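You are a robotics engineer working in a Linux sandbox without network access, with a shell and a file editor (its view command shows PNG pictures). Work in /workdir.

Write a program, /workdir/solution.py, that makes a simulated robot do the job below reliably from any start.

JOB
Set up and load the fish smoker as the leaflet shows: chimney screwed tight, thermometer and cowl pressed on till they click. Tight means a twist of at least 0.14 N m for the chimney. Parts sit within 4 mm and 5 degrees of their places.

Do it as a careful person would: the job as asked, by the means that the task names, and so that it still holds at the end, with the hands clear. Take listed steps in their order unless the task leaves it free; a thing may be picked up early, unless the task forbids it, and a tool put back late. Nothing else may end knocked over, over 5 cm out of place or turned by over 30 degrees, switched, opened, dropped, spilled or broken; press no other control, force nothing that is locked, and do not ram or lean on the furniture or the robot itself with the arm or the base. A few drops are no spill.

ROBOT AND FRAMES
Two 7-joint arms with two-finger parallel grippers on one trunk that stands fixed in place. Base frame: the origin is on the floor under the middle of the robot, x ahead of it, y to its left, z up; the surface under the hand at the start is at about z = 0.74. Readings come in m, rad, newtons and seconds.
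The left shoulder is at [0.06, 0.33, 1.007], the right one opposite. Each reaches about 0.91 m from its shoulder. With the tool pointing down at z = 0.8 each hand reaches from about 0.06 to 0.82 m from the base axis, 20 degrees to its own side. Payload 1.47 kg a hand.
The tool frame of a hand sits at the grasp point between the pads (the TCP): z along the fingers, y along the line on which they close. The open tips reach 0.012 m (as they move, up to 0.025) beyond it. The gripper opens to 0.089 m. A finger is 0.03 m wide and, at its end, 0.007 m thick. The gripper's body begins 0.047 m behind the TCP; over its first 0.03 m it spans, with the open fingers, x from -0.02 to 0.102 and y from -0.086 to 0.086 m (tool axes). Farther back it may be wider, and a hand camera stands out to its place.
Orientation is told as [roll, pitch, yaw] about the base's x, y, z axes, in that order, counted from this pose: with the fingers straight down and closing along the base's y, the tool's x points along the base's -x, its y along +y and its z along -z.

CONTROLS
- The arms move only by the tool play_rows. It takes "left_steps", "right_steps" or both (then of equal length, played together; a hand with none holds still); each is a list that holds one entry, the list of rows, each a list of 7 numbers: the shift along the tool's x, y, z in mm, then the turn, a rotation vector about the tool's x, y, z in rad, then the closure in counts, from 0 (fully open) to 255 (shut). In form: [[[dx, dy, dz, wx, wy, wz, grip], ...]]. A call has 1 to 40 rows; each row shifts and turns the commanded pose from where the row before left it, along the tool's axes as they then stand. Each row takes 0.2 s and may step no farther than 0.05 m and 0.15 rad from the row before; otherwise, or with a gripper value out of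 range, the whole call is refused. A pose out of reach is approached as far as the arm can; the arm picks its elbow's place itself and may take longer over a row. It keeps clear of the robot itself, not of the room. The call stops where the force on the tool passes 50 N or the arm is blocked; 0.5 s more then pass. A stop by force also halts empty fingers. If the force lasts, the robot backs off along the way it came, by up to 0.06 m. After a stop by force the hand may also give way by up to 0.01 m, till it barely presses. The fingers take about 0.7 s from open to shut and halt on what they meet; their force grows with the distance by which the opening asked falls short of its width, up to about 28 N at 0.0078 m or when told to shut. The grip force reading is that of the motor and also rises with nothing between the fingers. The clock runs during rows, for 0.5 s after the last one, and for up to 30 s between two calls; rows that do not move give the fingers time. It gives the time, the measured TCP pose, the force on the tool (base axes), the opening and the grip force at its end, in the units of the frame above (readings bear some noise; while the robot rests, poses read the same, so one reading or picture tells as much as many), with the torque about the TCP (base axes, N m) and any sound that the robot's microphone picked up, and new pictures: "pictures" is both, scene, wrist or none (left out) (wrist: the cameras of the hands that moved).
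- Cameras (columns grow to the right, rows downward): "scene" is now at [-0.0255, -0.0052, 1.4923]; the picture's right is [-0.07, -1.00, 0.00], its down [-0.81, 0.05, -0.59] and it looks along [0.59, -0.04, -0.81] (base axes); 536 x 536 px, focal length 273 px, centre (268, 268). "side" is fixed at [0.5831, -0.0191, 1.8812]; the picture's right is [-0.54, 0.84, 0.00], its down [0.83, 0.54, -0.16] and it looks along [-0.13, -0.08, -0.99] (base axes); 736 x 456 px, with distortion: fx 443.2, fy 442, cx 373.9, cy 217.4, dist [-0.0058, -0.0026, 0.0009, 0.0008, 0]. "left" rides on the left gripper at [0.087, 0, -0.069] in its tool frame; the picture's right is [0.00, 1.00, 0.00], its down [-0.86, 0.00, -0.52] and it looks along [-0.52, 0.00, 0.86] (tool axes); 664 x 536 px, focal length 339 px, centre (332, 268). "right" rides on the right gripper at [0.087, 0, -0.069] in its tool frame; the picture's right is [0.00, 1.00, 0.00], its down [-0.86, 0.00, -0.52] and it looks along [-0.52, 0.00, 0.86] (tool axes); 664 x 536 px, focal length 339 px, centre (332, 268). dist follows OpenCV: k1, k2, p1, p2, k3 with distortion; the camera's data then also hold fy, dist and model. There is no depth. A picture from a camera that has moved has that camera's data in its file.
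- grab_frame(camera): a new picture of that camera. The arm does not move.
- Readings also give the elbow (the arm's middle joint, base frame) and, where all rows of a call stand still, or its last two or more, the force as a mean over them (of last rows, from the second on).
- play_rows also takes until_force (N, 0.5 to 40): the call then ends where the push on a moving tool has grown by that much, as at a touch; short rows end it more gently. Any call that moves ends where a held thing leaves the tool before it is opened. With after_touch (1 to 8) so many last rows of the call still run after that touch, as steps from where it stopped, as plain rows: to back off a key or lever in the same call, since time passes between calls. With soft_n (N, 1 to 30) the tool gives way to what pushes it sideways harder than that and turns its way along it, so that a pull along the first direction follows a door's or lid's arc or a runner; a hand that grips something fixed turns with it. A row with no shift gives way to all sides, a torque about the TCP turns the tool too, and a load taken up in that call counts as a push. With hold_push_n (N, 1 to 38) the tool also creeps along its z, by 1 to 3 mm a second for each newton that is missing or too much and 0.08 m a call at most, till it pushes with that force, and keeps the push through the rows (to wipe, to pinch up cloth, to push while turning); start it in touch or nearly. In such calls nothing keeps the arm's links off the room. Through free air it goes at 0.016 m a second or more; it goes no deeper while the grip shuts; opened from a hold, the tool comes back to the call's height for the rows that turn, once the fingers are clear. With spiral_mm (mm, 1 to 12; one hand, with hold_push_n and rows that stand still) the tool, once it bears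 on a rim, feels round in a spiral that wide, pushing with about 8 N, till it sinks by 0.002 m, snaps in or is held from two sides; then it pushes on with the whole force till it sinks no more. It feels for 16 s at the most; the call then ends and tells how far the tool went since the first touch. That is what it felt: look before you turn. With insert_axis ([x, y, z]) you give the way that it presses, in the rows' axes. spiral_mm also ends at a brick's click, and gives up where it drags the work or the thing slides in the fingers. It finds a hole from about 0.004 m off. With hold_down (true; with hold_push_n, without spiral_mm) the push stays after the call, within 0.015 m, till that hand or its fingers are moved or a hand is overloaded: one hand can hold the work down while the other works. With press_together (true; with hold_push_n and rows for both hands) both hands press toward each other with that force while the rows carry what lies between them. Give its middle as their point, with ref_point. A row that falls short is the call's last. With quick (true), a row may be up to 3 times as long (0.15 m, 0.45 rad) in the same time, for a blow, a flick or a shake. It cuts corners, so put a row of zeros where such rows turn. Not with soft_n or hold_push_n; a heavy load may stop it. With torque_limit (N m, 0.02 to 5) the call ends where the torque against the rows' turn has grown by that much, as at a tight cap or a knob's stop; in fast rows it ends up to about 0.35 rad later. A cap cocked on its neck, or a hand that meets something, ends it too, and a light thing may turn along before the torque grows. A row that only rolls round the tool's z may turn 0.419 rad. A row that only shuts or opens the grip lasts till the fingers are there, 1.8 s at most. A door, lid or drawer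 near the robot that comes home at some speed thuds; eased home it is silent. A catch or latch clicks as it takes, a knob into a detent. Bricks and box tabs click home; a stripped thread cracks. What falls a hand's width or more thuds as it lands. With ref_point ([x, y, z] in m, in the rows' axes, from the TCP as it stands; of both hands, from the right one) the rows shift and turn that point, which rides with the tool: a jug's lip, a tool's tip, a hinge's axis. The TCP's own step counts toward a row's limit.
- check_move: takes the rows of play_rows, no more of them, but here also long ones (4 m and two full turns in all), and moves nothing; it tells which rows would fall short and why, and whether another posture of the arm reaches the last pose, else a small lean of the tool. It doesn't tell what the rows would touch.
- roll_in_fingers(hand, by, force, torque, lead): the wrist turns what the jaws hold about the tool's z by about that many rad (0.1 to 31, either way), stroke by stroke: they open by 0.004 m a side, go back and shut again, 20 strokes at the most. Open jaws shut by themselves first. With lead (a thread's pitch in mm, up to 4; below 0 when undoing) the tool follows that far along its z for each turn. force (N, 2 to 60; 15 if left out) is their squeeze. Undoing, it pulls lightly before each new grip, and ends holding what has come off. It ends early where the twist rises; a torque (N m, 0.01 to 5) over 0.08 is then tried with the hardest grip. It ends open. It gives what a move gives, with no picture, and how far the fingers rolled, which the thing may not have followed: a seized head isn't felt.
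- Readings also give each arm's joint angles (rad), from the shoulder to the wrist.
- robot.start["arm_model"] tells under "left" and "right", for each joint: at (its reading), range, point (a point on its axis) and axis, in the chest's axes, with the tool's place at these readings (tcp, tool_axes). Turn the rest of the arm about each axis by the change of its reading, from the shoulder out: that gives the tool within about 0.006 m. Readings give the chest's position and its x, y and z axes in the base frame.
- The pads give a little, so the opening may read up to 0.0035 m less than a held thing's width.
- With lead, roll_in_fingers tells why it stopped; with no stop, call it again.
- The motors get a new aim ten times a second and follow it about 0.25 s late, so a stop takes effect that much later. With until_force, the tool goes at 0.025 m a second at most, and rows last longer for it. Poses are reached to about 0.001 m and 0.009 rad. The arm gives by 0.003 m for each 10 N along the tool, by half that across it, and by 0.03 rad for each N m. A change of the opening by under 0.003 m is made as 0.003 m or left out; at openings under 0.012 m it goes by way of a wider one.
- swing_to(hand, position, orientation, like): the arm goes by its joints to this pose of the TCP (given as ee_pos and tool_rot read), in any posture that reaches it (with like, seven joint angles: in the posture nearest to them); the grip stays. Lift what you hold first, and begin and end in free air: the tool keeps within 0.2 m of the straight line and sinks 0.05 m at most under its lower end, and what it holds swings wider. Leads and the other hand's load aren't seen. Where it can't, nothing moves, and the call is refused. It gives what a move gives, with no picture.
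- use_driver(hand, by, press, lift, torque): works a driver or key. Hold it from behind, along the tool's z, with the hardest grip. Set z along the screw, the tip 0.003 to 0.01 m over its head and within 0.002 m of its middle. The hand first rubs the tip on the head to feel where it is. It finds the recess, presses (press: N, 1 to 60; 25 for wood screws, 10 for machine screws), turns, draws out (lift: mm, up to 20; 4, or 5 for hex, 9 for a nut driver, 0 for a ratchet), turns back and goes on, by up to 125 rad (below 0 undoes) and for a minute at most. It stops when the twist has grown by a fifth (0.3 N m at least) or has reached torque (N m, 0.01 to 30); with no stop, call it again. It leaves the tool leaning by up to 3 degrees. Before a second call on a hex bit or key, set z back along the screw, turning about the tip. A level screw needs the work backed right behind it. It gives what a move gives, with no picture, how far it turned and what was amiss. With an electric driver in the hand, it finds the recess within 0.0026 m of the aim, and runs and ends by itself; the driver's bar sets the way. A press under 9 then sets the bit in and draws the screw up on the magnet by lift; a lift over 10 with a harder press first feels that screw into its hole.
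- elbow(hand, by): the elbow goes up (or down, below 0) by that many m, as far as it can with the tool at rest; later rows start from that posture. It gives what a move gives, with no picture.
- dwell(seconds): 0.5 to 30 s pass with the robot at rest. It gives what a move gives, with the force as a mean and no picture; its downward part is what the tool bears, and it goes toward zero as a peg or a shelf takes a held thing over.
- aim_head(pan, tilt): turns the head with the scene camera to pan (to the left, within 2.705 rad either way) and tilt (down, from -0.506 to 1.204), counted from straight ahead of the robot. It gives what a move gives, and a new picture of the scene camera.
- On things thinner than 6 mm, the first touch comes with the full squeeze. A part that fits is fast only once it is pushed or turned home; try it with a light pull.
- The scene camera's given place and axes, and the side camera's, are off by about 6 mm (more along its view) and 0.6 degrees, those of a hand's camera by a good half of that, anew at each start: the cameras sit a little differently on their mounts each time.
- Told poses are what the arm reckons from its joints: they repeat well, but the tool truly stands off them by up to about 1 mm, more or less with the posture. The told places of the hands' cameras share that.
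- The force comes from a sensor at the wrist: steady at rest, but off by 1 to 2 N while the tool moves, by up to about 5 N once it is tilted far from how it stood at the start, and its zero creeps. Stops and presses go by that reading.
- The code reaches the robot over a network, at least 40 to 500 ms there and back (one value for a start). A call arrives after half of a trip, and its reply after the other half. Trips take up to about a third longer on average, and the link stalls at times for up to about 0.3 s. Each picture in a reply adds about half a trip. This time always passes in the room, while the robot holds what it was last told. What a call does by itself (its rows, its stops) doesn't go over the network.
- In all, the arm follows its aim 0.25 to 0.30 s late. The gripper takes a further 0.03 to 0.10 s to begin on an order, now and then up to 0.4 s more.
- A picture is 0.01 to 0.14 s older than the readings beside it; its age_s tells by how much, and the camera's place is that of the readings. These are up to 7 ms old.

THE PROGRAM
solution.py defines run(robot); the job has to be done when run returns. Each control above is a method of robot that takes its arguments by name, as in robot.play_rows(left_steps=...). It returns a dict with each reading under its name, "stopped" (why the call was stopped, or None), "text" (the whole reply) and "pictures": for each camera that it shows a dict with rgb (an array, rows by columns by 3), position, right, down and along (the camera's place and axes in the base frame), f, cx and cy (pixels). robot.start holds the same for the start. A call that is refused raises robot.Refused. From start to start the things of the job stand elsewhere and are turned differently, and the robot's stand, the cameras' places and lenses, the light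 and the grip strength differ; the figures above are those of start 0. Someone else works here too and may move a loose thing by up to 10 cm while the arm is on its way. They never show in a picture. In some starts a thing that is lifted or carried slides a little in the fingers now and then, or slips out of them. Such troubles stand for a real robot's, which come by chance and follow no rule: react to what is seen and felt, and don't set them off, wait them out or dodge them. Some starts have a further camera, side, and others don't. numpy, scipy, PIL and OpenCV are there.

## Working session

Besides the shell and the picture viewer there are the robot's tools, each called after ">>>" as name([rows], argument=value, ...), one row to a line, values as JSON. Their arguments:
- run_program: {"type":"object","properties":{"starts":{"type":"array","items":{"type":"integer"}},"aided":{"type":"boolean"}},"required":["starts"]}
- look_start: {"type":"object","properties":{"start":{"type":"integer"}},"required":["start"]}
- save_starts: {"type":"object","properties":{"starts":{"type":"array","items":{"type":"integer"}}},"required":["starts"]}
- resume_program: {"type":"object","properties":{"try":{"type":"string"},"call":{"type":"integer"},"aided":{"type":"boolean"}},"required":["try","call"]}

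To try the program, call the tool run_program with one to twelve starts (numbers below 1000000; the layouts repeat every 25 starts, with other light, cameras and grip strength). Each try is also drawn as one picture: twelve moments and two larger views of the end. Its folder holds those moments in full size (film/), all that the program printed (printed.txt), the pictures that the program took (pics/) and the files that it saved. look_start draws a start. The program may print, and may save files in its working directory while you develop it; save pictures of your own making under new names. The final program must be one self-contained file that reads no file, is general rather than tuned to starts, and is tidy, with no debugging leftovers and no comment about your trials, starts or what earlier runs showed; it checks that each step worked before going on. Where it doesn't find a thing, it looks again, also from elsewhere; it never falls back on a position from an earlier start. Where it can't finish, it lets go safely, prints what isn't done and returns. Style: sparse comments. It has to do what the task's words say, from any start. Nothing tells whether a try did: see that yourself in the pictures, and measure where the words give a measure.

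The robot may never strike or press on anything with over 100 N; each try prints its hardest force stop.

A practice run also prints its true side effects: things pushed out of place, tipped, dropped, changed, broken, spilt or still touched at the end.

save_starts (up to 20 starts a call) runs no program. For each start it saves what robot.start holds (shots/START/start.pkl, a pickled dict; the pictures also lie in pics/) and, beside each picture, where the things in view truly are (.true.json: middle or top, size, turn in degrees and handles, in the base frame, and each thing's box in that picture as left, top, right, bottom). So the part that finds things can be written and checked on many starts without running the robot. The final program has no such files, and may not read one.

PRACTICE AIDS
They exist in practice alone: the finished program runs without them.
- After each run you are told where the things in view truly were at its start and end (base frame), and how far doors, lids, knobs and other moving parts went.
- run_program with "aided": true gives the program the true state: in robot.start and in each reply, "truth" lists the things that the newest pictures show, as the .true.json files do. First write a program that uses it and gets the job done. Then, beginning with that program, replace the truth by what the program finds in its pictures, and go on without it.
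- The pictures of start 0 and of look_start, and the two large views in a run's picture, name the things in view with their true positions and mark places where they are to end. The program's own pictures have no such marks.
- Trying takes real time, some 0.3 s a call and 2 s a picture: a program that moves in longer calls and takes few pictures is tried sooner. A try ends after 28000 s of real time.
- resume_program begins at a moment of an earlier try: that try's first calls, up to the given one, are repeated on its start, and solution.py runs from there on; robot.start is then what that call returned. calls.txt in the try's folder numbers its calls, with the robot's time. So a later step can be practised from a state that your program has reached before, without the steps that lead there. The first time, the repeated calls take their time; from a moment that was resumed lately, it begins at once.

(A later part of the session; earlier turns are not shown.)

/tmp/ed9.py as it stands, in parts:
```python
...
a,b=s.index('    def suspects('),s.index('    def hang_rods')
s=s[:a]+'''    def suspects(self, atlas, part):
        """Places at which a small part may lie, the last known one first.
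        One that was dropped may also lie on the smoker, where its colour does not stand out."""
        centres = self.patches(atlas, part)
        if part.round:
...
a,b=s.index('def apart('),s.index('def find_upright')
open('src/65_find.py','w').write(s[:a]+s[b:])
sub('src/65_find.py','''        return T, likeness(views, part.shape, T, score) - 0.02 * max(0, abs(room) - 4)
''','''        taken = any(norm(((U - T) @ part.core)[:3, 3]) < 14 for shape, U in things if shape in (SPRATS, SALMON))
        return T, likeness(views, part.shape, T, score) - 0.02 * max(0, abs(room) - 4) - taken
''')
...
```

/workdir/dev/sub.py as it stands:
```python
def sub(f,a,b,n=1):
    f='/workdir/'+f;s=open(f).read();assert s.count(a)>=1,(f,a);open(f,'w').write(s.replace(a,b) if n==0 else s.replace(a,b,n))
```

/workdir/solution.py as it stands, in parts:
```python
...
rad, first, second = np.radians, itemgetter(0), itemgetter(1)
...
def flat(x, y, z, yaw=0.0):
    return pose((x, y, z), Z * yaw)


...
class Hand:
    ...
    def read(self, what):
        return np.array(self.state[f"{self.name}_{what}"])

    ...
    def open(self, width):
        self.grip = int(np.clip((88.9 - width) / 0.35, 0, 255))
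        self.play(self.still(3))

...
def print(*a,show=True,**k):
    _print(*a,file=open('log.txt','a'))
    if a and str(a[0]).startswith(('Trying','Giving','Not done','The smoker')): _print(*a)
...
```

```bash
cd /workdir; rm -rf src_v8; cp -r src src_v8; ./mk.sh; sed -n 40,180p src/25_search.py; cat src/65_find.py; python -m pyflakes solution.py 2>&1 | head; awk 'length>135' solution.py | wc -l; wc -l solution.py; grep -n -i -E "log|debug|start [0-9]|trial|run [0-9]" solution.py
```

```text
    return found


class Atlas:
    """The pictures redrawn as seen from straight above, on any level."""
    CELL, RIM = 3.0, 100

    def __init__(self, views):
        self.views, self.layers = views, {}
        self.fine = np.dstack(np.meshgrid(np.arange(180, 930, self.CELL / 2), np.arange(-720, 560, self.CELL / 2)))
        self.places = self.fine[::2, ::2]

    def layer(self, z, colour=None):
        """The share of a colour, or the edge maps, in per cent and with an empty rim all round."""
        z = round(z / 8) * 8
        if (z, colour) not in self.layers:
            total, count = 0, 0.3
            for view in self.views:
                pixels = view.project(np.dstack([self.fine, np.full(self.fine.shape[:2], z)]))
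                image, seen = sample(view.smooth, pixels), view.sees(pixels)
                maps, seen = colour(image)[None] if colour else edge_maps(image, 3), seen[::2, ::2]
                total, count = total + maps[:, ::2, ::2] * seen, count + seen
            self.layers[z, colour] = np.pad(np.rint(100 * total / count).astype(np.int8), [(0, 0)] + [(self.RIM,) * 2] * 2)
        return self.layers[z, colour]

    def guess_upright(self, shape, z, keep):
        """The likeliest poses of a part that stands on the given level."""
        edges = shape.edges[np.abs(shape.edges[:, 5]) < 0.1]
        edges = edges[~shape.hides(edges[:, :3], 500 * Z)]
        edges = edges[::1 + len(edges) // 110]
        rows, columns = self.places.shape[:2]

        def total(T, points, colour, kinds):
            cells = np.rint(apply(T, points)[:, :2] / self.CELL).astype(int) + self.RIM
            return sum((self.layer(z + up, colour)[k, y:y + rows, x:x + columns]
                        for (x, y), up, k in zip(cells, points[:, 2], kinds)), np.zeros(1, np.int16)) / (100 * len(points))

        best, yaws = np.full((rows, columns), -9.0), np.zeros((rows, columns))
        for yaw in np.arange(-np.pi, np.pi, min(0.1, 4 / norm(edges[:, :2], axis=1).max())):
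            T = flat(0, 0, 0, yaw)
            score = total(T, edges[:, :3], None, bins(apply(T, np.cross(edges[:, 3:], Z))))
            if shape.colour:
                score += 0.15 * total(T, shape.marks, shape.colour, itertools.repeat(0))
            yaws[score > best], best = yaw, np.maximum(best, score)
        return [flat(*self.places[at], z, yaws[at]) for at in summits(best, keep, 7)]

    def blobs(self, colour, size, levels, allowed, earlier):
        """Places of patches of a colour and size, within what is allowed on each level; those count less
        that an earlier atlas shows too."""
        images = [self.layer(z, colour) - (0.4 * earlier.layer(z, colour) if earlier else 0) for z in levels]
        images = [np.maximum(image[0, self.RIM:-self.RIM, self.RIM:-self.RIM], 0) / 100 for image in images]
        patches = np.array([cv2.GaussianBlur(image, (0, 0), size / 12) - cv2.GaussianBlur(image, (0, 0), size / 4.25)
                            for image in images]) * allowed
        best, level = patches.max(0), np.take(levels, patches.argmax(0))
        return [np.r_[self.places[at], level[at]] for at in summits(best, 5, 9) if best[at] > max(0.1, 0.6 * best.max())]


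def tint(views, colour, points):
    """How much of the colour shows at the points."""
    shares = [colour(sample(view.smooth, pixels))[view.sees(pixels)] for view in views for pixels in [view.project(points)]]
    return float(np.concatenate([*shares, [0]]).mean())


def ramp(value, low, high):
    return np.clip((value - low) / (high - low), 0, 1)


def colourless(rgb):
    return ramp(np.abs(rgb[..., 0] - rgb[..., 2]) / (rgb[..., 1] + 30), 0.3, 0.15)


def black(rgb):
    return colourless(rgb) * ramp(rgb[..., 1], 100, 60)


def dark(rgb):
    return colourless(rgb) * ramp(rgb[..., 1], 130, 90)


def steel(rgb):
    return colourless(rgb) * ramp(rgb[..., 1], 60, 100)


def brass(rgb):
    return ramp((rgb[..., 1] - rgb[..., 2]) / (rgb[..., 0] + 10), 0.3, 0.45)


def wood(rgb):
    return ramp((rgb[..., 0] - rgb[..., 2]) / (rgb[..., 0] + 10), 0.12, 0.28)


def orange(rgb):
    return ramp((rgb[..., 0] - rgb[..., 1]) / (rgb[..., 0] + 10), 0.1, 0.25)


def guess_shifts(views, shape, poses, centre, reach):
    """Shifts each pose to where it best suits the edges round the centre; gives them with the likeliest first."""
    shifts = grid(*[np.arange(-(r // 3), r // 3 + 1) * 3.0 for r in reach])
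    scores, count = np.zeros((len(poses), len(shifts))), np.zeros((len(poses), 1))
    for view in views:
        if not view.sees(view.project(centre[None]))[0]:
            continue
        scale = view.f / norm(view.eye - centre)
        low, high = [np.maximum(view.project(centre) + s * scale, 0).astype(int) for s in (-90, 90)]
        window = np.s_[low[1]:high[1], low[0]:high[0]]
        maps = edge_maps(view.smooth[window], int(np.ceil(2 * scale))) * view.free[window]
        moves = view.project(centre + shifts) - view.project(centre) - low
        for i, T in enumerate(poses):
            _, pixels, normals = view.trace(shape, T)
            at = np.clip(np.rint(pixels[:, None] + moves).astype(int), 0, np.array(maps.shape[:0:-1]) - 1)
            scores[i] += maps[bins(normals)[:, None], at[..., 1], at[..., 0]].sum(0)
            count[i] += len(pixels)
    scores /= np.sqrt((count + 1) * (count.mean() + 1))
    return [shifted(poses[i], shifts[scores[i].argmax()]) for i in np.argsort(-scores.max(1))]


def guess_askew(views, shape, start):
    """The likeliest poses of a part that fell from the start and may have come to rest on the edge of something."""
    edges = shape.edges[~shape.hides(shape.edges[:, :3], 500 * Z)]
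    edges = edges[::1 + len(edges) // 70]
    middle, spread = edges[:, :3].mean(0), np.array([90, 90, 1, 30, 30, 25])
    steps = RANDOM.uniform(-1, 1, (30000, 6)) * spread
    for tolerance, keep, scatter in ((13, 500, 0.12), (9, 200, 0.07), (5, 100, 0.04), (3, 3, 0)):
        turns = Rotation.from_rotvec(rad(steps[:, 3:])).as_matrix() @ start[:3, :3]
        points, places = (edges[:, :3] - middle) @ turns.transpose(0, 2, 1), start[:3, 3] + steps[:, :3]
        places[:, 2] = TABLE + steps[:, 2] ** 2 * (start[2, 3] - TABLE) - points[..., 2].min(1)
        points += places[:, None]
        ahead, scores = points + edges[:, 3:] @ turns.transpose(0, 2, 1), 0
        for view in views:
            pixels = view.project(points)
            x, y = np.moveaxis(np.clip(np.rint(pixels).astype(int), 0, np.array(view.free.shape[::-1]) - 1), 2, 0)
            normals = (view.project(ahead) - pixels)[..., ::-1] * [-1, 1]
            scores = scores + (edge_maps(view.smooth, tolerance) * view.free)[bins(normals), y, x].sum(1)
        best = np.argsort(-scores)[:keep]
        found = [pose(places[i], turns[i]) @ pose(-middle) for i in best]
        steps = np.repeat(steps[best], 20, 0) + RANDOM.normal(0, scatter, (20 * keep, 6)) * spread
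    return found


# ---------------------------------------------------------------- finding

SEEN, FOUND, LIKELY, SURE = 0.28, 0.33, 0.4, 0.48


def likeness(views, shape, T, score):
    return score + (0.3 * (tint(views, shape.colour, apply(T, shape.marks)) - 0.5) if shape.colour else 0)


def best_fit(views, shape, T, spreads, others, pivot=np.eye(4), lead=0.06):
    """Fits within each spread in turn; a wider one counts only where it fits better by the lead."""
    fits = [fit(views, shape, T, spread, others, pivot) for spread in spreads]
    return max(fits, key=lambda found: found[1] + lead * (found is fits[0]))


def find_large(atlas, part, level, twins):
    """The best pose of a part on the level or below where it fell, away from its twins, and how well it fits. Ties go to
    its last pose, or to the way the smoker faces. What the robot does not move itself can only have been pushed a little."""
    known = [] if part.local is None else [part.pose]
    heading = known[0][:3, 0] if known else (-0.3, -1, 0)
    guesses = atlas.guess_upright(part.shape, level, 4 + len(twins)) + known
    if part.fell is not None:
        guesses += guess_askew(atlas.views, part.shape, part.fell)
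    guesses = [T @ flat(0, 0, 0, yaw) for T in guesses for yaw in (0, np.pi)
               if all(norm(T[:2, 3] - twin[:2, 3]) > 35 for twin in twins)]
    if part.done or len(part.turns) == 2:
        guesses = [T for T in guesses if T[:3, 0] @ heading > 0]
    if known and not part.grips:
        guesses = [T for T in guesses if norm(T - part.pose) < 120 and angle(T[:3, 0], heading) < rad(40)]
    fits = [fit(atlas.views, part.shape, T, part.spread) for T in guesses]
    return max([(T, likeness(atlas.views, part.shape, T, score)) for T, score in fits], default=(None, 0),
               key=lambda f: f[1] + 0.025 * (f[0][:3, 0] @ heading > 0) + 0.05 * any(norm(f[0] - T) < 10 for T in known))


def find_loose(views, part, centre, things):
    """The best pose of a fitting, or of a rod with its tab, near the centre where it rests on something; and its fit."""
    def judged(T, mm, degrees):
        T, score = fit(views, part.shape, T, (mm, mm, mm, degrees, degrees, degrees * (not part.round)), things, part.core)
        if not part.round:
            shown = np.mean([len(view.trace(part.shape, T, things)[0]) for view in views]) / len(part.shape.edges)
            score *= min(1, shown / 0.75) ** 0.5
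        room = clearance(T, part.balls(np.eye(4)), things)[0]
        taken = any(shape.distance((inv(U) @ T @ part.core)[:3, 3]) < 3 for shape, U in things if shape in (SPRATS, SALMON))
        return T, likeness(views, part.shape, T, score) - 0.02 * max(0, abs(room) - 4) - taken

    poses = [along(centre, axis) for axis in (Z, -Z, *directions(130))]
    if part.round:
        poses, keep = guess_shifts(views, part.shape, poses, centre, (24, 24, 21)), 6
    else:
        poses = [T @ flat(0, 0, 0, spin) @ inv(part.core) for T in poses if T[2, 2] > -0.3 for spin in rad(range(0, 180, 18))]
        poses, keep = guess_shifts(views, TAB, poses, centre, (15, 15, 15)), 14
    guesses = []
    for T in poses:
        if len(guesses) < keep and all(norm(rotvec(inv(U) @ T @ part.turns), axis=1).min() > rad(26) for U in guesses):
            guesses.append(T)
    fits = sorted([judged(T, 4, 12) for T in guesses], key=second)
    return max([judged(T, 2, 5) for T, _ in fits[-3:]], key=second)
python3.13: No module named pyflakes
1
1782 solution.py
```

```bash
cd /workdir; cat > /tmp/u.py <<'E'
import ast,re,collections
src=open('solution.py').read();t=ast.parse(src)
words=collections.Counter(re.findall(r'\w+',src))
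for n in ast.walk(t):
    if isinstance(n,(ast.FunctionDef,ast.ClassDef)) and words[n.name]<2: print('unused def',n.name)
    if isinstance(n,ast.FunctionDef):
        st={x.id for x in ast.walk(n) if isinstance(x,ast.Name) and isinstance(x.ctx,ast.Store)}|{a.arg for a in n.args.args}
        ld={x.id for x in ast.walk(n) if isinstance(x,ast.Name) and isinstance(x.ctx,ast.Load)}
        if st-ld-{'_','self'}: print(n.name,st-ld-{'_','self'})
    if isinstance(n,ast.Attribute) and isinstance(n.ctx,ast.Store) and words[n.attr]<2: print('attr',n.attr)
for n in t.body:
    if isinstance(n,ast.Assign):
        for x in ast.walk(n):
            if isinstance(x,ast.Name) and isinstance(x.ctx,ast.Store) and words[x.id]<2: print('unused',x.id)
E
python /tmp/u.py; awk 'length>135' solution.py; grep -n "open(" solution.py | grep -v -E "hand\.open|taker\.open|def open"
```

```text
outline {'eye'}
        steps = [flat(2.5 * s * np.sin(3 * a), 2.5 * s * np.cos(3 * a), -1.5, rad(1.2) * s * np.sin(2 * a)) for a, s in zip(turns, sizes)]
```

```bash
cd /workdir; cat > /tmp/e.py <<'E'
exec(open('/workdir/dev/sub.py').read())
sub('src/80_work.py','''        steps = [flat(2.5 * s * np.sin(3 * a), 2.5 * s * np.cos(3 * a), -1.5, rad(1.2) * s * np.sin(2 * a)) for a, s in zip(turns, sizes)]
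''','''        steps = [flat(2.5 * s * np.sin(3 * a), 2.5 * s * np.cos(3 * a), -1.5, rad(1.2) * s * np.sin(2 * a))
                 for a, s in zip(turns, sizes)]
''')
E
python /tmp/e.py; ./mk.sh; cp solution.py final_a.py; rm -rf src_v8; cp -r src src_v8; md5sum solution.py
```

```text
6bee2083b4aeac84da461d7c16f04b66  solution.py
```

>>> run_program(starts=[301,302,304,307,309,312,314])

```text
start 301: the program ran to its end; ended at 1257 s after 557 calls; force stops 0; side effects: none; picture: runs/051_start301/film.png
truly, at the start (base frame, m): fire box middle [0.656, -0.205, 0.767], turned 10.0 degrees; drip plate middle [0.523, 0.17, 0.764], turned -94.0 degrees; smoke chamber middle [0.686, -0.482, 0.811], turned -87.0 degrees; wood chip pan middle [0.472, 0.038, 0.755], turned -94.0 degrees; wood chip pan middle [0.553, 0.033, 0.755], turned -94.0 degrees; sprat rod middle [0.691, 0.206, 0.81], turned -94.0 degrees; salmon rod middle [0.679, 0.043, 0.814], turned -94.0 degrees; sprat rod middle [0.688, 0.165, 0.81], turned -94.0 degrees; sprat rod middle [0.685, 0.125, 0.81], turned -94.0 degrees; salmon rod middle [0.677, 0.002, 0.814], turned -94.0 degrees; sprat rod middle [0.682, 0.084, 0.81], turned -94.0 degrees; smoker lid middle [0.515, -0.492, 0.764], turned -87.0 degrees; thermometer middle [0.428, -0.04, 0.752], turned 89.0 degrees; chimney middle [0.431, -0.184, 0.763], turned -122.0 degrees; chimney cowl middle [0.474, -0.265, 0.766], turned -88.0 degrees; fittings holder middle [0.472, -0.197, 0.763], turned -88.0 degrees
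truly, at the end (base frame, m): fire box middle [0.656, -0.205, 0.767], turned 10.0 degrees; drip plate middle [0.656, -0.205, 0.791], turned -170.0 degrees; smoke chamber middle [0.656, -0.205, 0.852], turned -170.0 degrees; wood chip pan middle [0.686, -0.2, 0.76], turned -170.0 degrees; wood chip pan middle [0.626, -0.21, 0.76], turned -170.0 degrees; sprat rod middle [0.577, -0.22, 0.86], turned -170.0 degrees; salmon rod middle [0.703, -0.197, 0.864], turned 10.0 degrees; sprat rod middle [0.64, -0.21, 0.86], turned 10.0 degrees; sprat rod middle [0.671, -0.203, 0.86], turned 10.0 degrees; salmon rod middle [0.608, -0.214, 0.864], turned 10.0 degrees; sprat rod middle [0.734, -0.191, 0.86], turned -170.0 degrees; smoker lid middle [0.656, -0.206, 0.935], turned -170.0 degrees; thermometer middle [0.719, -0.195, 0.928], turned 45.0 degrees; chimney middle [0.589, -0.217, 0.95], turned -155.0 degrees; chimney cowl middle [0.589, -0.217, 0.981], turned 161.0 degrees; fittings holder middle [0.472, -0.197, 0.763], turned -88.0 degrees
The smoker is set up and loaded.

start 302: the program ran to its end; ended at 1462 s after 695 calls; force stops 0; side effects: none; picture: runs/051_start302/film.png
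truly, at the start (base frame, m): fire box middle [0.605, -0.196, 0.767], turned -96.0 degrees; drip plate middle [0.471, 0.18, 0.765], turned -105.0 degrees; smoke chamber middle [0.65, -0.477, 0.811], turned -89.0 degrees; wood chip pan middle [0.446, 0.018, 0.755], turned -87.0 degrees; wood chip pan middle [0.531, 0.039, 0.755], turned 97.0 degrees; sprat rod middle [0.642, 0.212, 0.81], turned -87.0 degrees; salmon rod middle [0.651, 0.049, 0.814], turned -87.0 degrees; sprat rod middle [0.644, 0.171, 0.81], turned -87.0 degrees; sprat rod middle [0.647, 0.131, 0.81], turned -87.0 degrees; salmon rod middle [0.654, 0.008, 0.814], turned -87.0 degrees; sprat rod middle [0.649, 0.09, 0.81], turned -87.0 degrees; smoker lid middle [0.478, -0.48, 0.764], turned -89.0 degrees; thermometer middle [0.517, -0.075, 0.762], turned -173.0 degrees; chimney middle [0.472, -0.18, 0.763], turned 112.0 degrees; chimney cowl middle [0.41, -0.285, 0.761], turned -20.0 degrees; shrimp jar middle [0.523, 0.828, 0.762], turned -80.0 degrees
truly, at the end (base frame, m): fire box middle [0.605, -0.196, 0.767], turned -96.0 degrees; drip plate middle [0.606, -0.195, 0.791], turned 84.0 degrees; smoke chamber middle [0.604, -0.195, 0.852], turned 84.0 degrees; wood chip pan middle [0.602, -0.226, 0.76], turned 83.0 degrees; wood chip pan middle [0.608, -0.165, 0.76], turned 84.0 degrees; sprat rod middle [0.614, -0.116, 0.86], turned -96.0 degrees; salmon rod middle [0.61, -0.147, 0.864], turned -96.0 degrees; sprat rod middle [0.607, -0.18, 0.86], turned -96.0 degrees; sprat rod middle [0.603, -0.211, 0.86], turned -96.0 degrees; salmon rod middle [0.599, -0.243, 0.864], turned -96.0 degrees; sprat rod middle [0.596, -0.275, 0.86], turned -96.0 degrees; smoker lid middle [0.604, -0.196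, 0.935], turned -97.0 degrees; thermometer middle [0.612, -0.132, 0.928], turned -76.0 degrees; chimney middle [0.597, -0.263, 0.95], turned -176.0 degrees; chimney cowl middle [0.597, -0.263, 0.981], turned 35.0 degrees; smoker tray middle [0.563, -0.478, 0.746], turned -89.0 degrees
Trying again: the right hand was held up: stopped in row 7 (right hand): the held thing left the tool; the commanded pose is now the measured one.
Trying again: the left hand was held up: stopped in row 5 (left hand): the held thing left the tool; the commanded pose is now the measured one.
The smoker is set up and loaded.

start 304: the program ran to its end; ended at 1319 s after 560 calls; force stops 0; side effects: none; picture: runs/051_start304/film.png
truly, at the start (base frame, m): fire box middle [0.61, -0.04, 0.767], turned 81.0 degrees; drip plate middle [0.491, 0.364, 0.766], turned 167.0 degrees; smoke chamber middle [0.646, -0.356, 0.811], turned -93.0 degrees; wood chip pan middle [0.456, 0.17, 0.755], turned -88.0 degrees; wood chip pan middle [0.542, 0.192, 0.755], turned 52.0 degrees; sprat rod middle [0.656, 0.36, 0.81], turned -88.0 degrees; salmon rod middle [0.662, 0.196, 0.814], turned -88.0 degrees; sprat rod middle [0.658, 0.319, 0.81], turned -88.0 degrees; sprat rod middle [0.659, 0.278, 0.81], turned -88.0 degrees; salmon rod middle [0.663, 0.155, 0.814], turned -88.0 degrees; sprat rod middle [0.66, 0.237, 0.81], turned -88.0 degrees; smoker lid middle [0.474, -0.347, 0.764], turned -93.0 degrees; thermometer middle [0.393, 0.039, 0.762], turned 93.0 degrees; chimney middle [0.397, -0.053, 0.763], turned -37.0 degrees; chimney cowl middle [0.467, -0.158, 0.761], turned -132.0 degrees; fittings holder middle [0.436, -0.05, 0.763], turned -85.0 degrees
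truly, at the end (base frame, m): fire box middle [0.61, -0.04, 0.767], turned 81.0 degrees; drip plate middle [0.61, -0.041, 0.791], turned -98.0 degrees; smoke chamber middle [0.611, -0.039, 0.852], turned -99.0 degrees; wood chip pan middle [0.615, -0.009, 0.76], turned 82.0 degrees; wood chip pan middle [0.606, -0.071, 0.76], turned -98.0 degrees; sprat rod middle [0.601, -0.119, 0.86], turned -98.0 degrees; salmon rod middle [0.605, -0.087, 0.864], turned -98.0 degrees; sprat rod middle [0.615, -0.023, 0.86], turned -99.0 degrees; sprat rod middle [0.609, -0.055, 0.86], turned -98.0 degrees; salmon rod middle [0.619, 0.007, 0.864], turned -98.0 degrees; sprat rod middle [0.623, 0.04, 0.86], turned -99.0 degrees; smoker lid middle [0.611, -0.04, 0.935], turned -99.0 degrees; thermometer middle [0.62, 0.023, 0.928], turned -155.0 degrees; chimney middle [0.6, -0.107, 0.95], turned 137.0 degrees; chimney cowl middle [0.6, -0.107, 0.981], turned 75.0 degrees; smoker tray middle [0.559, -0.352, 0.746], turned -93.0 degrees
The smoker is set up and loaded.

start 307: the program ran to its end; ended at 1210 s after 545 calls; force stops 0; side effects: none; picture: runs/051_start307/film.png
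truly, at the start (base frame, m): fire box middle [0.681, -0.132, 0.767], turned -88.0 degrees; drip plate middle [0.508, 0.263, 0.766], turned 4.0 degrees; smoke chamber middle [0.757, -0.469, 0.811], turned -97.0 degrees; wood chip pan middle [0.515, 0.076, 0.755], turned -88.0 degrees; wood chip pan middle [0.607, 0.068, 0.755], turned 104.0 degrees; sprat rod middle [0.717, 0.264, 0.81], turned -88.0 degrees; salmon rod middle [0.721, 0.1, 0.814], turned -88.0 degrees; sprat rod middle [0.718, 0.223, 0.81], turned -88.0 degrees; sprat rod middle [0.719, 0.182, 0.81], turned -88.0 degrees; salmon rod middle [0.722, 0.059, 0.814], turned -88.0 degrees; sprat rod middle [0.72, 0.141, 0.81], turned -88.0 degrees; smoker lid middle [0.586, -0.448, 0.764], turned -97.0 degrees; thermometer middle [0.52, -0.081, 0.778], turned -149.0 degrees; chimney middle [0.539, -0.142, 0.778], turned -82.0 degrees; chimney cowl middle [0.523, -0.206, 0.766], turned 94.0 degrees; fittings holder middle [0.539, -0.142, 0.763], turned -82.0 degrees
truly, at the end (base frame, m): fire box middle [0.681, -0.132, 0.767], turned -88.0 degrees; drip plate middle [0.682, -0.131, 0.791], turned 92.0 degrees; smoke chamber middle [0.681, -0.132, 0.852], turned -87.0 degrees; wood chip pan middle [0.683, -0.163, 0.76], turned 92.0 degrees; wood chip pan middle [0.68, -0.1, 0.76], turned 93.0 degrees; sprat rod middle [0.679, -0.053, 0.86], turned -87.0 degrees; salmon rod middle [0.68, -0.083, 0.864], turned -87.0 degrees; sprat rod middle [0.681, -0.116, 0.86], turned -88.0 degrees; sprat rod middle [0.682, -0.148, 0.86], turned -87.0 degrees; salmon rod middle [0.684, -0.179, 0.864], turned -87.0 degrees; sprat rod middle [0.686, -0.211, 0.86], turned -87.0 degrees; smoker lid middle [0.681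, -0.132, 0.935], turned -88.0 degrees; thermometer middle [0.679, -0.068, 0.928], turned 179.0 degrees; chimney middle [0.684, -0.2, 0.95], turned 133.0 degrees; chimney cowl middle [0.684, -0.2, 0.981], turned -23.0 degrees
The smoker is set up and loaded.

start 309: the program ran to its end; ended at 1238 s after 582 calls; force stops 0; side effects: none; picture: runs/051_start309/film.png
truly, at the start (base frame, m): fire box middle [0.596, -0.083, 0.767], turned -85.0 degrees; drip plate middle [0.484, 0.273, 0.764], turned -94.0 degrees; smoke chamber middle [0.67, -0.396, 0.811], turned -89.0 degrees; wood chip pan middle [0.433, 0.141, 0.755], turned -94.0 degrees; wood chip pan middle [0.515, 0.113, 0.755], turned 62.0 degrees; sprat rod middle [0.652, 0.308, 0.81], turned -94.0 degrees; salmon rod middle [0.64, 0.144, 0.814], turned -94.0 degrees; sprat rod middle [0.649, 0.267, 0.81], turned -94.0 degrees; sprat rod middle [0.646, 0.226, 0.81], turned -94.0 degrees; salmon rod middle [0.638, 0.104, 0.814], turned -94.0 degrees; sprat rod middle [0.643, 0.185, 0.81], turned -94.0 degrees; smoker lid middle [0.499, -0.399, 0.764], turned -89.0 degrees; thermometer middle [0.432, 0.047, 0.762], turned -30.0 degrees; chimney middle [0.444, -0.11, 0.769], turned -10.0 degrees; chimney cowl middle [0.429, -0.199, 0.766], turned 5.0 degrees; rod stand middle [0.56, 0.212, 0.792], turned -94.0 degrees
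truly, at the end (base frame, m): fire box middle [0.596, -0.083, 0.767], turned -85.0 degrees; drip plate middle [0.596, -0.084, 0.791], turned 95.0 degrees; smoke chamber middle [0.595, -0.084, 0.852], turned -85.0 degrees; wood chip pan middle [0.593, -0.053, 0.76], turned -85.0 degrees; wood chip pan middle [0.599, -0.114, 0.76], turned -85.0 degrees; sprat rod middle [0.597, -0.099, 0.86], turned -85.0 degrees; salmon rod middle [0.593, -0.036, 0.864], turned -85.0 degrees; sprat rod middle [0.59, -0.004, 0.86], turned -86.0 degrees; sprat rod middle [0.594, -0.068, 0.86], turned -85.0 degrees; salmon rod middle [0.6, -0.132, 0.864], turned -85.0 degrees; sprat rod middle [0.602, -0.164, 0.86], turned -86.0 degrees; smoker lid middle [0.595, -0.083, 0.935], turned -86.0 degrees; thermometer middle [0.59, -0.019, 0.928], turned -87.0 degrees; chimney middle [0.6, -0.151, 0.95], turned -152.0 degrees; chimney cowl middle [0.6, -0.151, 0.981], turned 9.0 degrees; smoker tray middle [0.584, -0.397, 0.746], turned -89.0 degrees
The smoker is set up and loaded.

start 312: the program ran to its end; ended at 1437 s after 697 calls; force stops 0; side effects: none; picture: runs/051_start312/film.png
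truly, at the start (base frame, m): fire box middle [0.558, -0.089, 0.767], turned 176.0 degrees; drip plate middle [0.395, 0.223, 0.765], turned 6.0 degrees; smoke chamber middle [0.576, -0.438, 0.811], turned -92.0 degrees; wood chip pan middle [0.41, 0.101, 0.755], turned 2.0 degrees; wood chip pan middle [0.48, 0.074, 0.755], turned -89.0 degrees; sprat rod middle [0.602, 0.258, 0.81], turned -89.0 degrees; salmon rod middle [0.604, 0.095, 0.814], turned -89.0 degrees; sprat rod middle [0.603, 0.217, 0.81], turned -89.0 degrees; sprat rod middle [0.603, 0.176, 0.81], turned -89.0 degrees; salmon rod middle [0.605, 0.054, 0.814], turned -89.0 degrees; sprat rod middle [0.604, 0.135, 0.81], turned -89.0 degrees; smoker lid middle [0.404, -0.432, 0.764], turned -92.0 degrees; thermometer middle [0.349, -0.035, 0.757], turned -58.0 degrees; chimney middle [0.39, -0.161, 0.769], turned -54.0 degrees; chimney cowl middle [0.378, -0.223, 0.766], turned -3.0 degrees; fittings holder middle [0.374, -0.134, 0.763], turned -91.0 degrees
truly, at the end (base frame, m): fire box middle [0.558, -0.089, 0.767], turned 176.0 degrees; drip plate middle [0.558, -0.088, 0.791], turned 176.0 degrees; smoke chamber middle [0.559, -0.09, 0.852], turned -4.0 degrees; wood chip pan middle [0.527, -0.088, 0.76], turned -4.0 degrees; wood chip pan middle [0.589, -0.091, 0.76], turned -4.0 degrees; sprat rod middle [0.479, -0.084, 0.86], turned 176.0 degrees; salmon rod middle [0.511, -0.087, 0.864], turned 176.0 degrees; sprat rod middle [0.543, -0.089, 0.86], turned 176.0 degrees; sprat rod middle [0.575, -0.091, 0.86], turned 176.0 degrees; salmon rod middle [0.607, -0.094, 0.864], turned 177.0 degrees; sprat rod middle [0.639, -0.094, 0.86], turned -4.0 degrees; smoker lid middle [0.558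, -0.09, 0.935], turned 176.0 degrees; thermometer middle [0.622, -0.094, 0.928], turned -100.0 degrees; chimney middle [0.49, -0.085, 0.95], turned 113.0 degrees; chimney cowl middle [0.49, -0.085, 0.981], turned 53.0 degrees; smoker tray middle [0.489, -0.435, 0.746], turned -92.0 degrees
Trying again: the wood chip pan sits 2.5 mm aside, 4.4 mm high and 1.8 degrees off.
Trying again: the smoker lid sits 2.3 mm aside, 4.8 mm high and 1.7 degrees off.
The smoker is set up and loaded.

start 314: the program ran to its end; ended at 1302 s after 601 calls; force stops 0; side effects: none; picture: runs/051_start314/film.png
truly, at the start (base frame, m): fire box middle [0.647, -0.143, 0.767], turned -91.0 degrees; drip plate middle [0.496, 0.199, 0.766], turned 104.0 degrees; smoke chamber middle [0.692, -0.461, 0.811], turned -97.0 degrees; wood chip pan middle [0.488, 0.06, 0.755], turned -91.0 degrees; wood chip pan middle [0.569, 0.059, 0.755], turned -91.0 degrees; sprat rod middle [0.696, 0.24, 0.81], turned -91.0 degrees; salmon rod middle [0.695, 0.076, 0.814], turned -91.0 degrees; sprat rod middle [0.696, 0.199, 0.81], turned -91.0 degrees; sprat rod middle [0.695, 0.158, 0.81], turned -91.0 degrees; salmon rod middle [0.694, 0.036, 0.814], turned -91.0 degrees; sprat rod middle [0.695, 0.117, 0.81], turned -91.0 degrees; smoker lid middle [0.522, -0.439, 0.764], turned -97.0 degrees; thermometer middle [0.544, -0.105, 0.762], turned 40.0 degrees; chimney middle [0.442, -0.139, 0.769], turned 122.0 degrees; chimney cowl middle [0.475, -0.254, 0.761], turned 91.0 degrees; fittings holder middle [0.46, -0.14, 0.763], turned -93.0 degrees
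truly, at the end (base frame, m): fire box middle [0.647, -0.143, 0.767], turned -91.0 degrees; drip plate middle [0.647, -0.142, 0.791], turned 89.0 degrees; smoke chamber middle [0.646, -0.142, 0.852], turned -91.0 degrees; wood chip pan middle [0.646, -0.174, 0.76], turned -91.0 degrees; wood chip pan middle [0.647, -0.111, 0.76], turned -91.0 degrees; sprat rod middle [0.648, -0.063, 0.86], turned -91.0 degrees; salmon rod middle [0.647, -0.094, 0.864], turned -91.0 degrees; sprat rod middle [0.646, -0.126, 0.86], turned -91.0 degrees; sprat rod middle [0.646, -0.159, 0.86], turned -91.0 degrees; salmon rod middle [0.645, -0.19, 0.864], turned -91.0 degrees; sprat rod middle [0.645, -0.223, 0.86], turned -91.0 degrees; smoker lid middle [0.646, -0.142, 0.935], turned -91.0 degrees; thermometer middle [0.647, -0.078, 0.928], turned 80.0 degrees; chimney middle [0.644, -0.21, 0.95], turned 9.0 degrees; chimney cowl middle [0.644, -0.21, 0.981], turned -120.0 degrees
The smoker is set up and loaded.
```

```bash
cd /workdir && md5sum solution.py final_a.py && wc -l solution.py
```

```text
6bee2083b4aeac84da461d7c16f04b66  solution.py
6bee2083b4aeac84da461d7c16f04b66  final_a.py
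1783 solution.py
```

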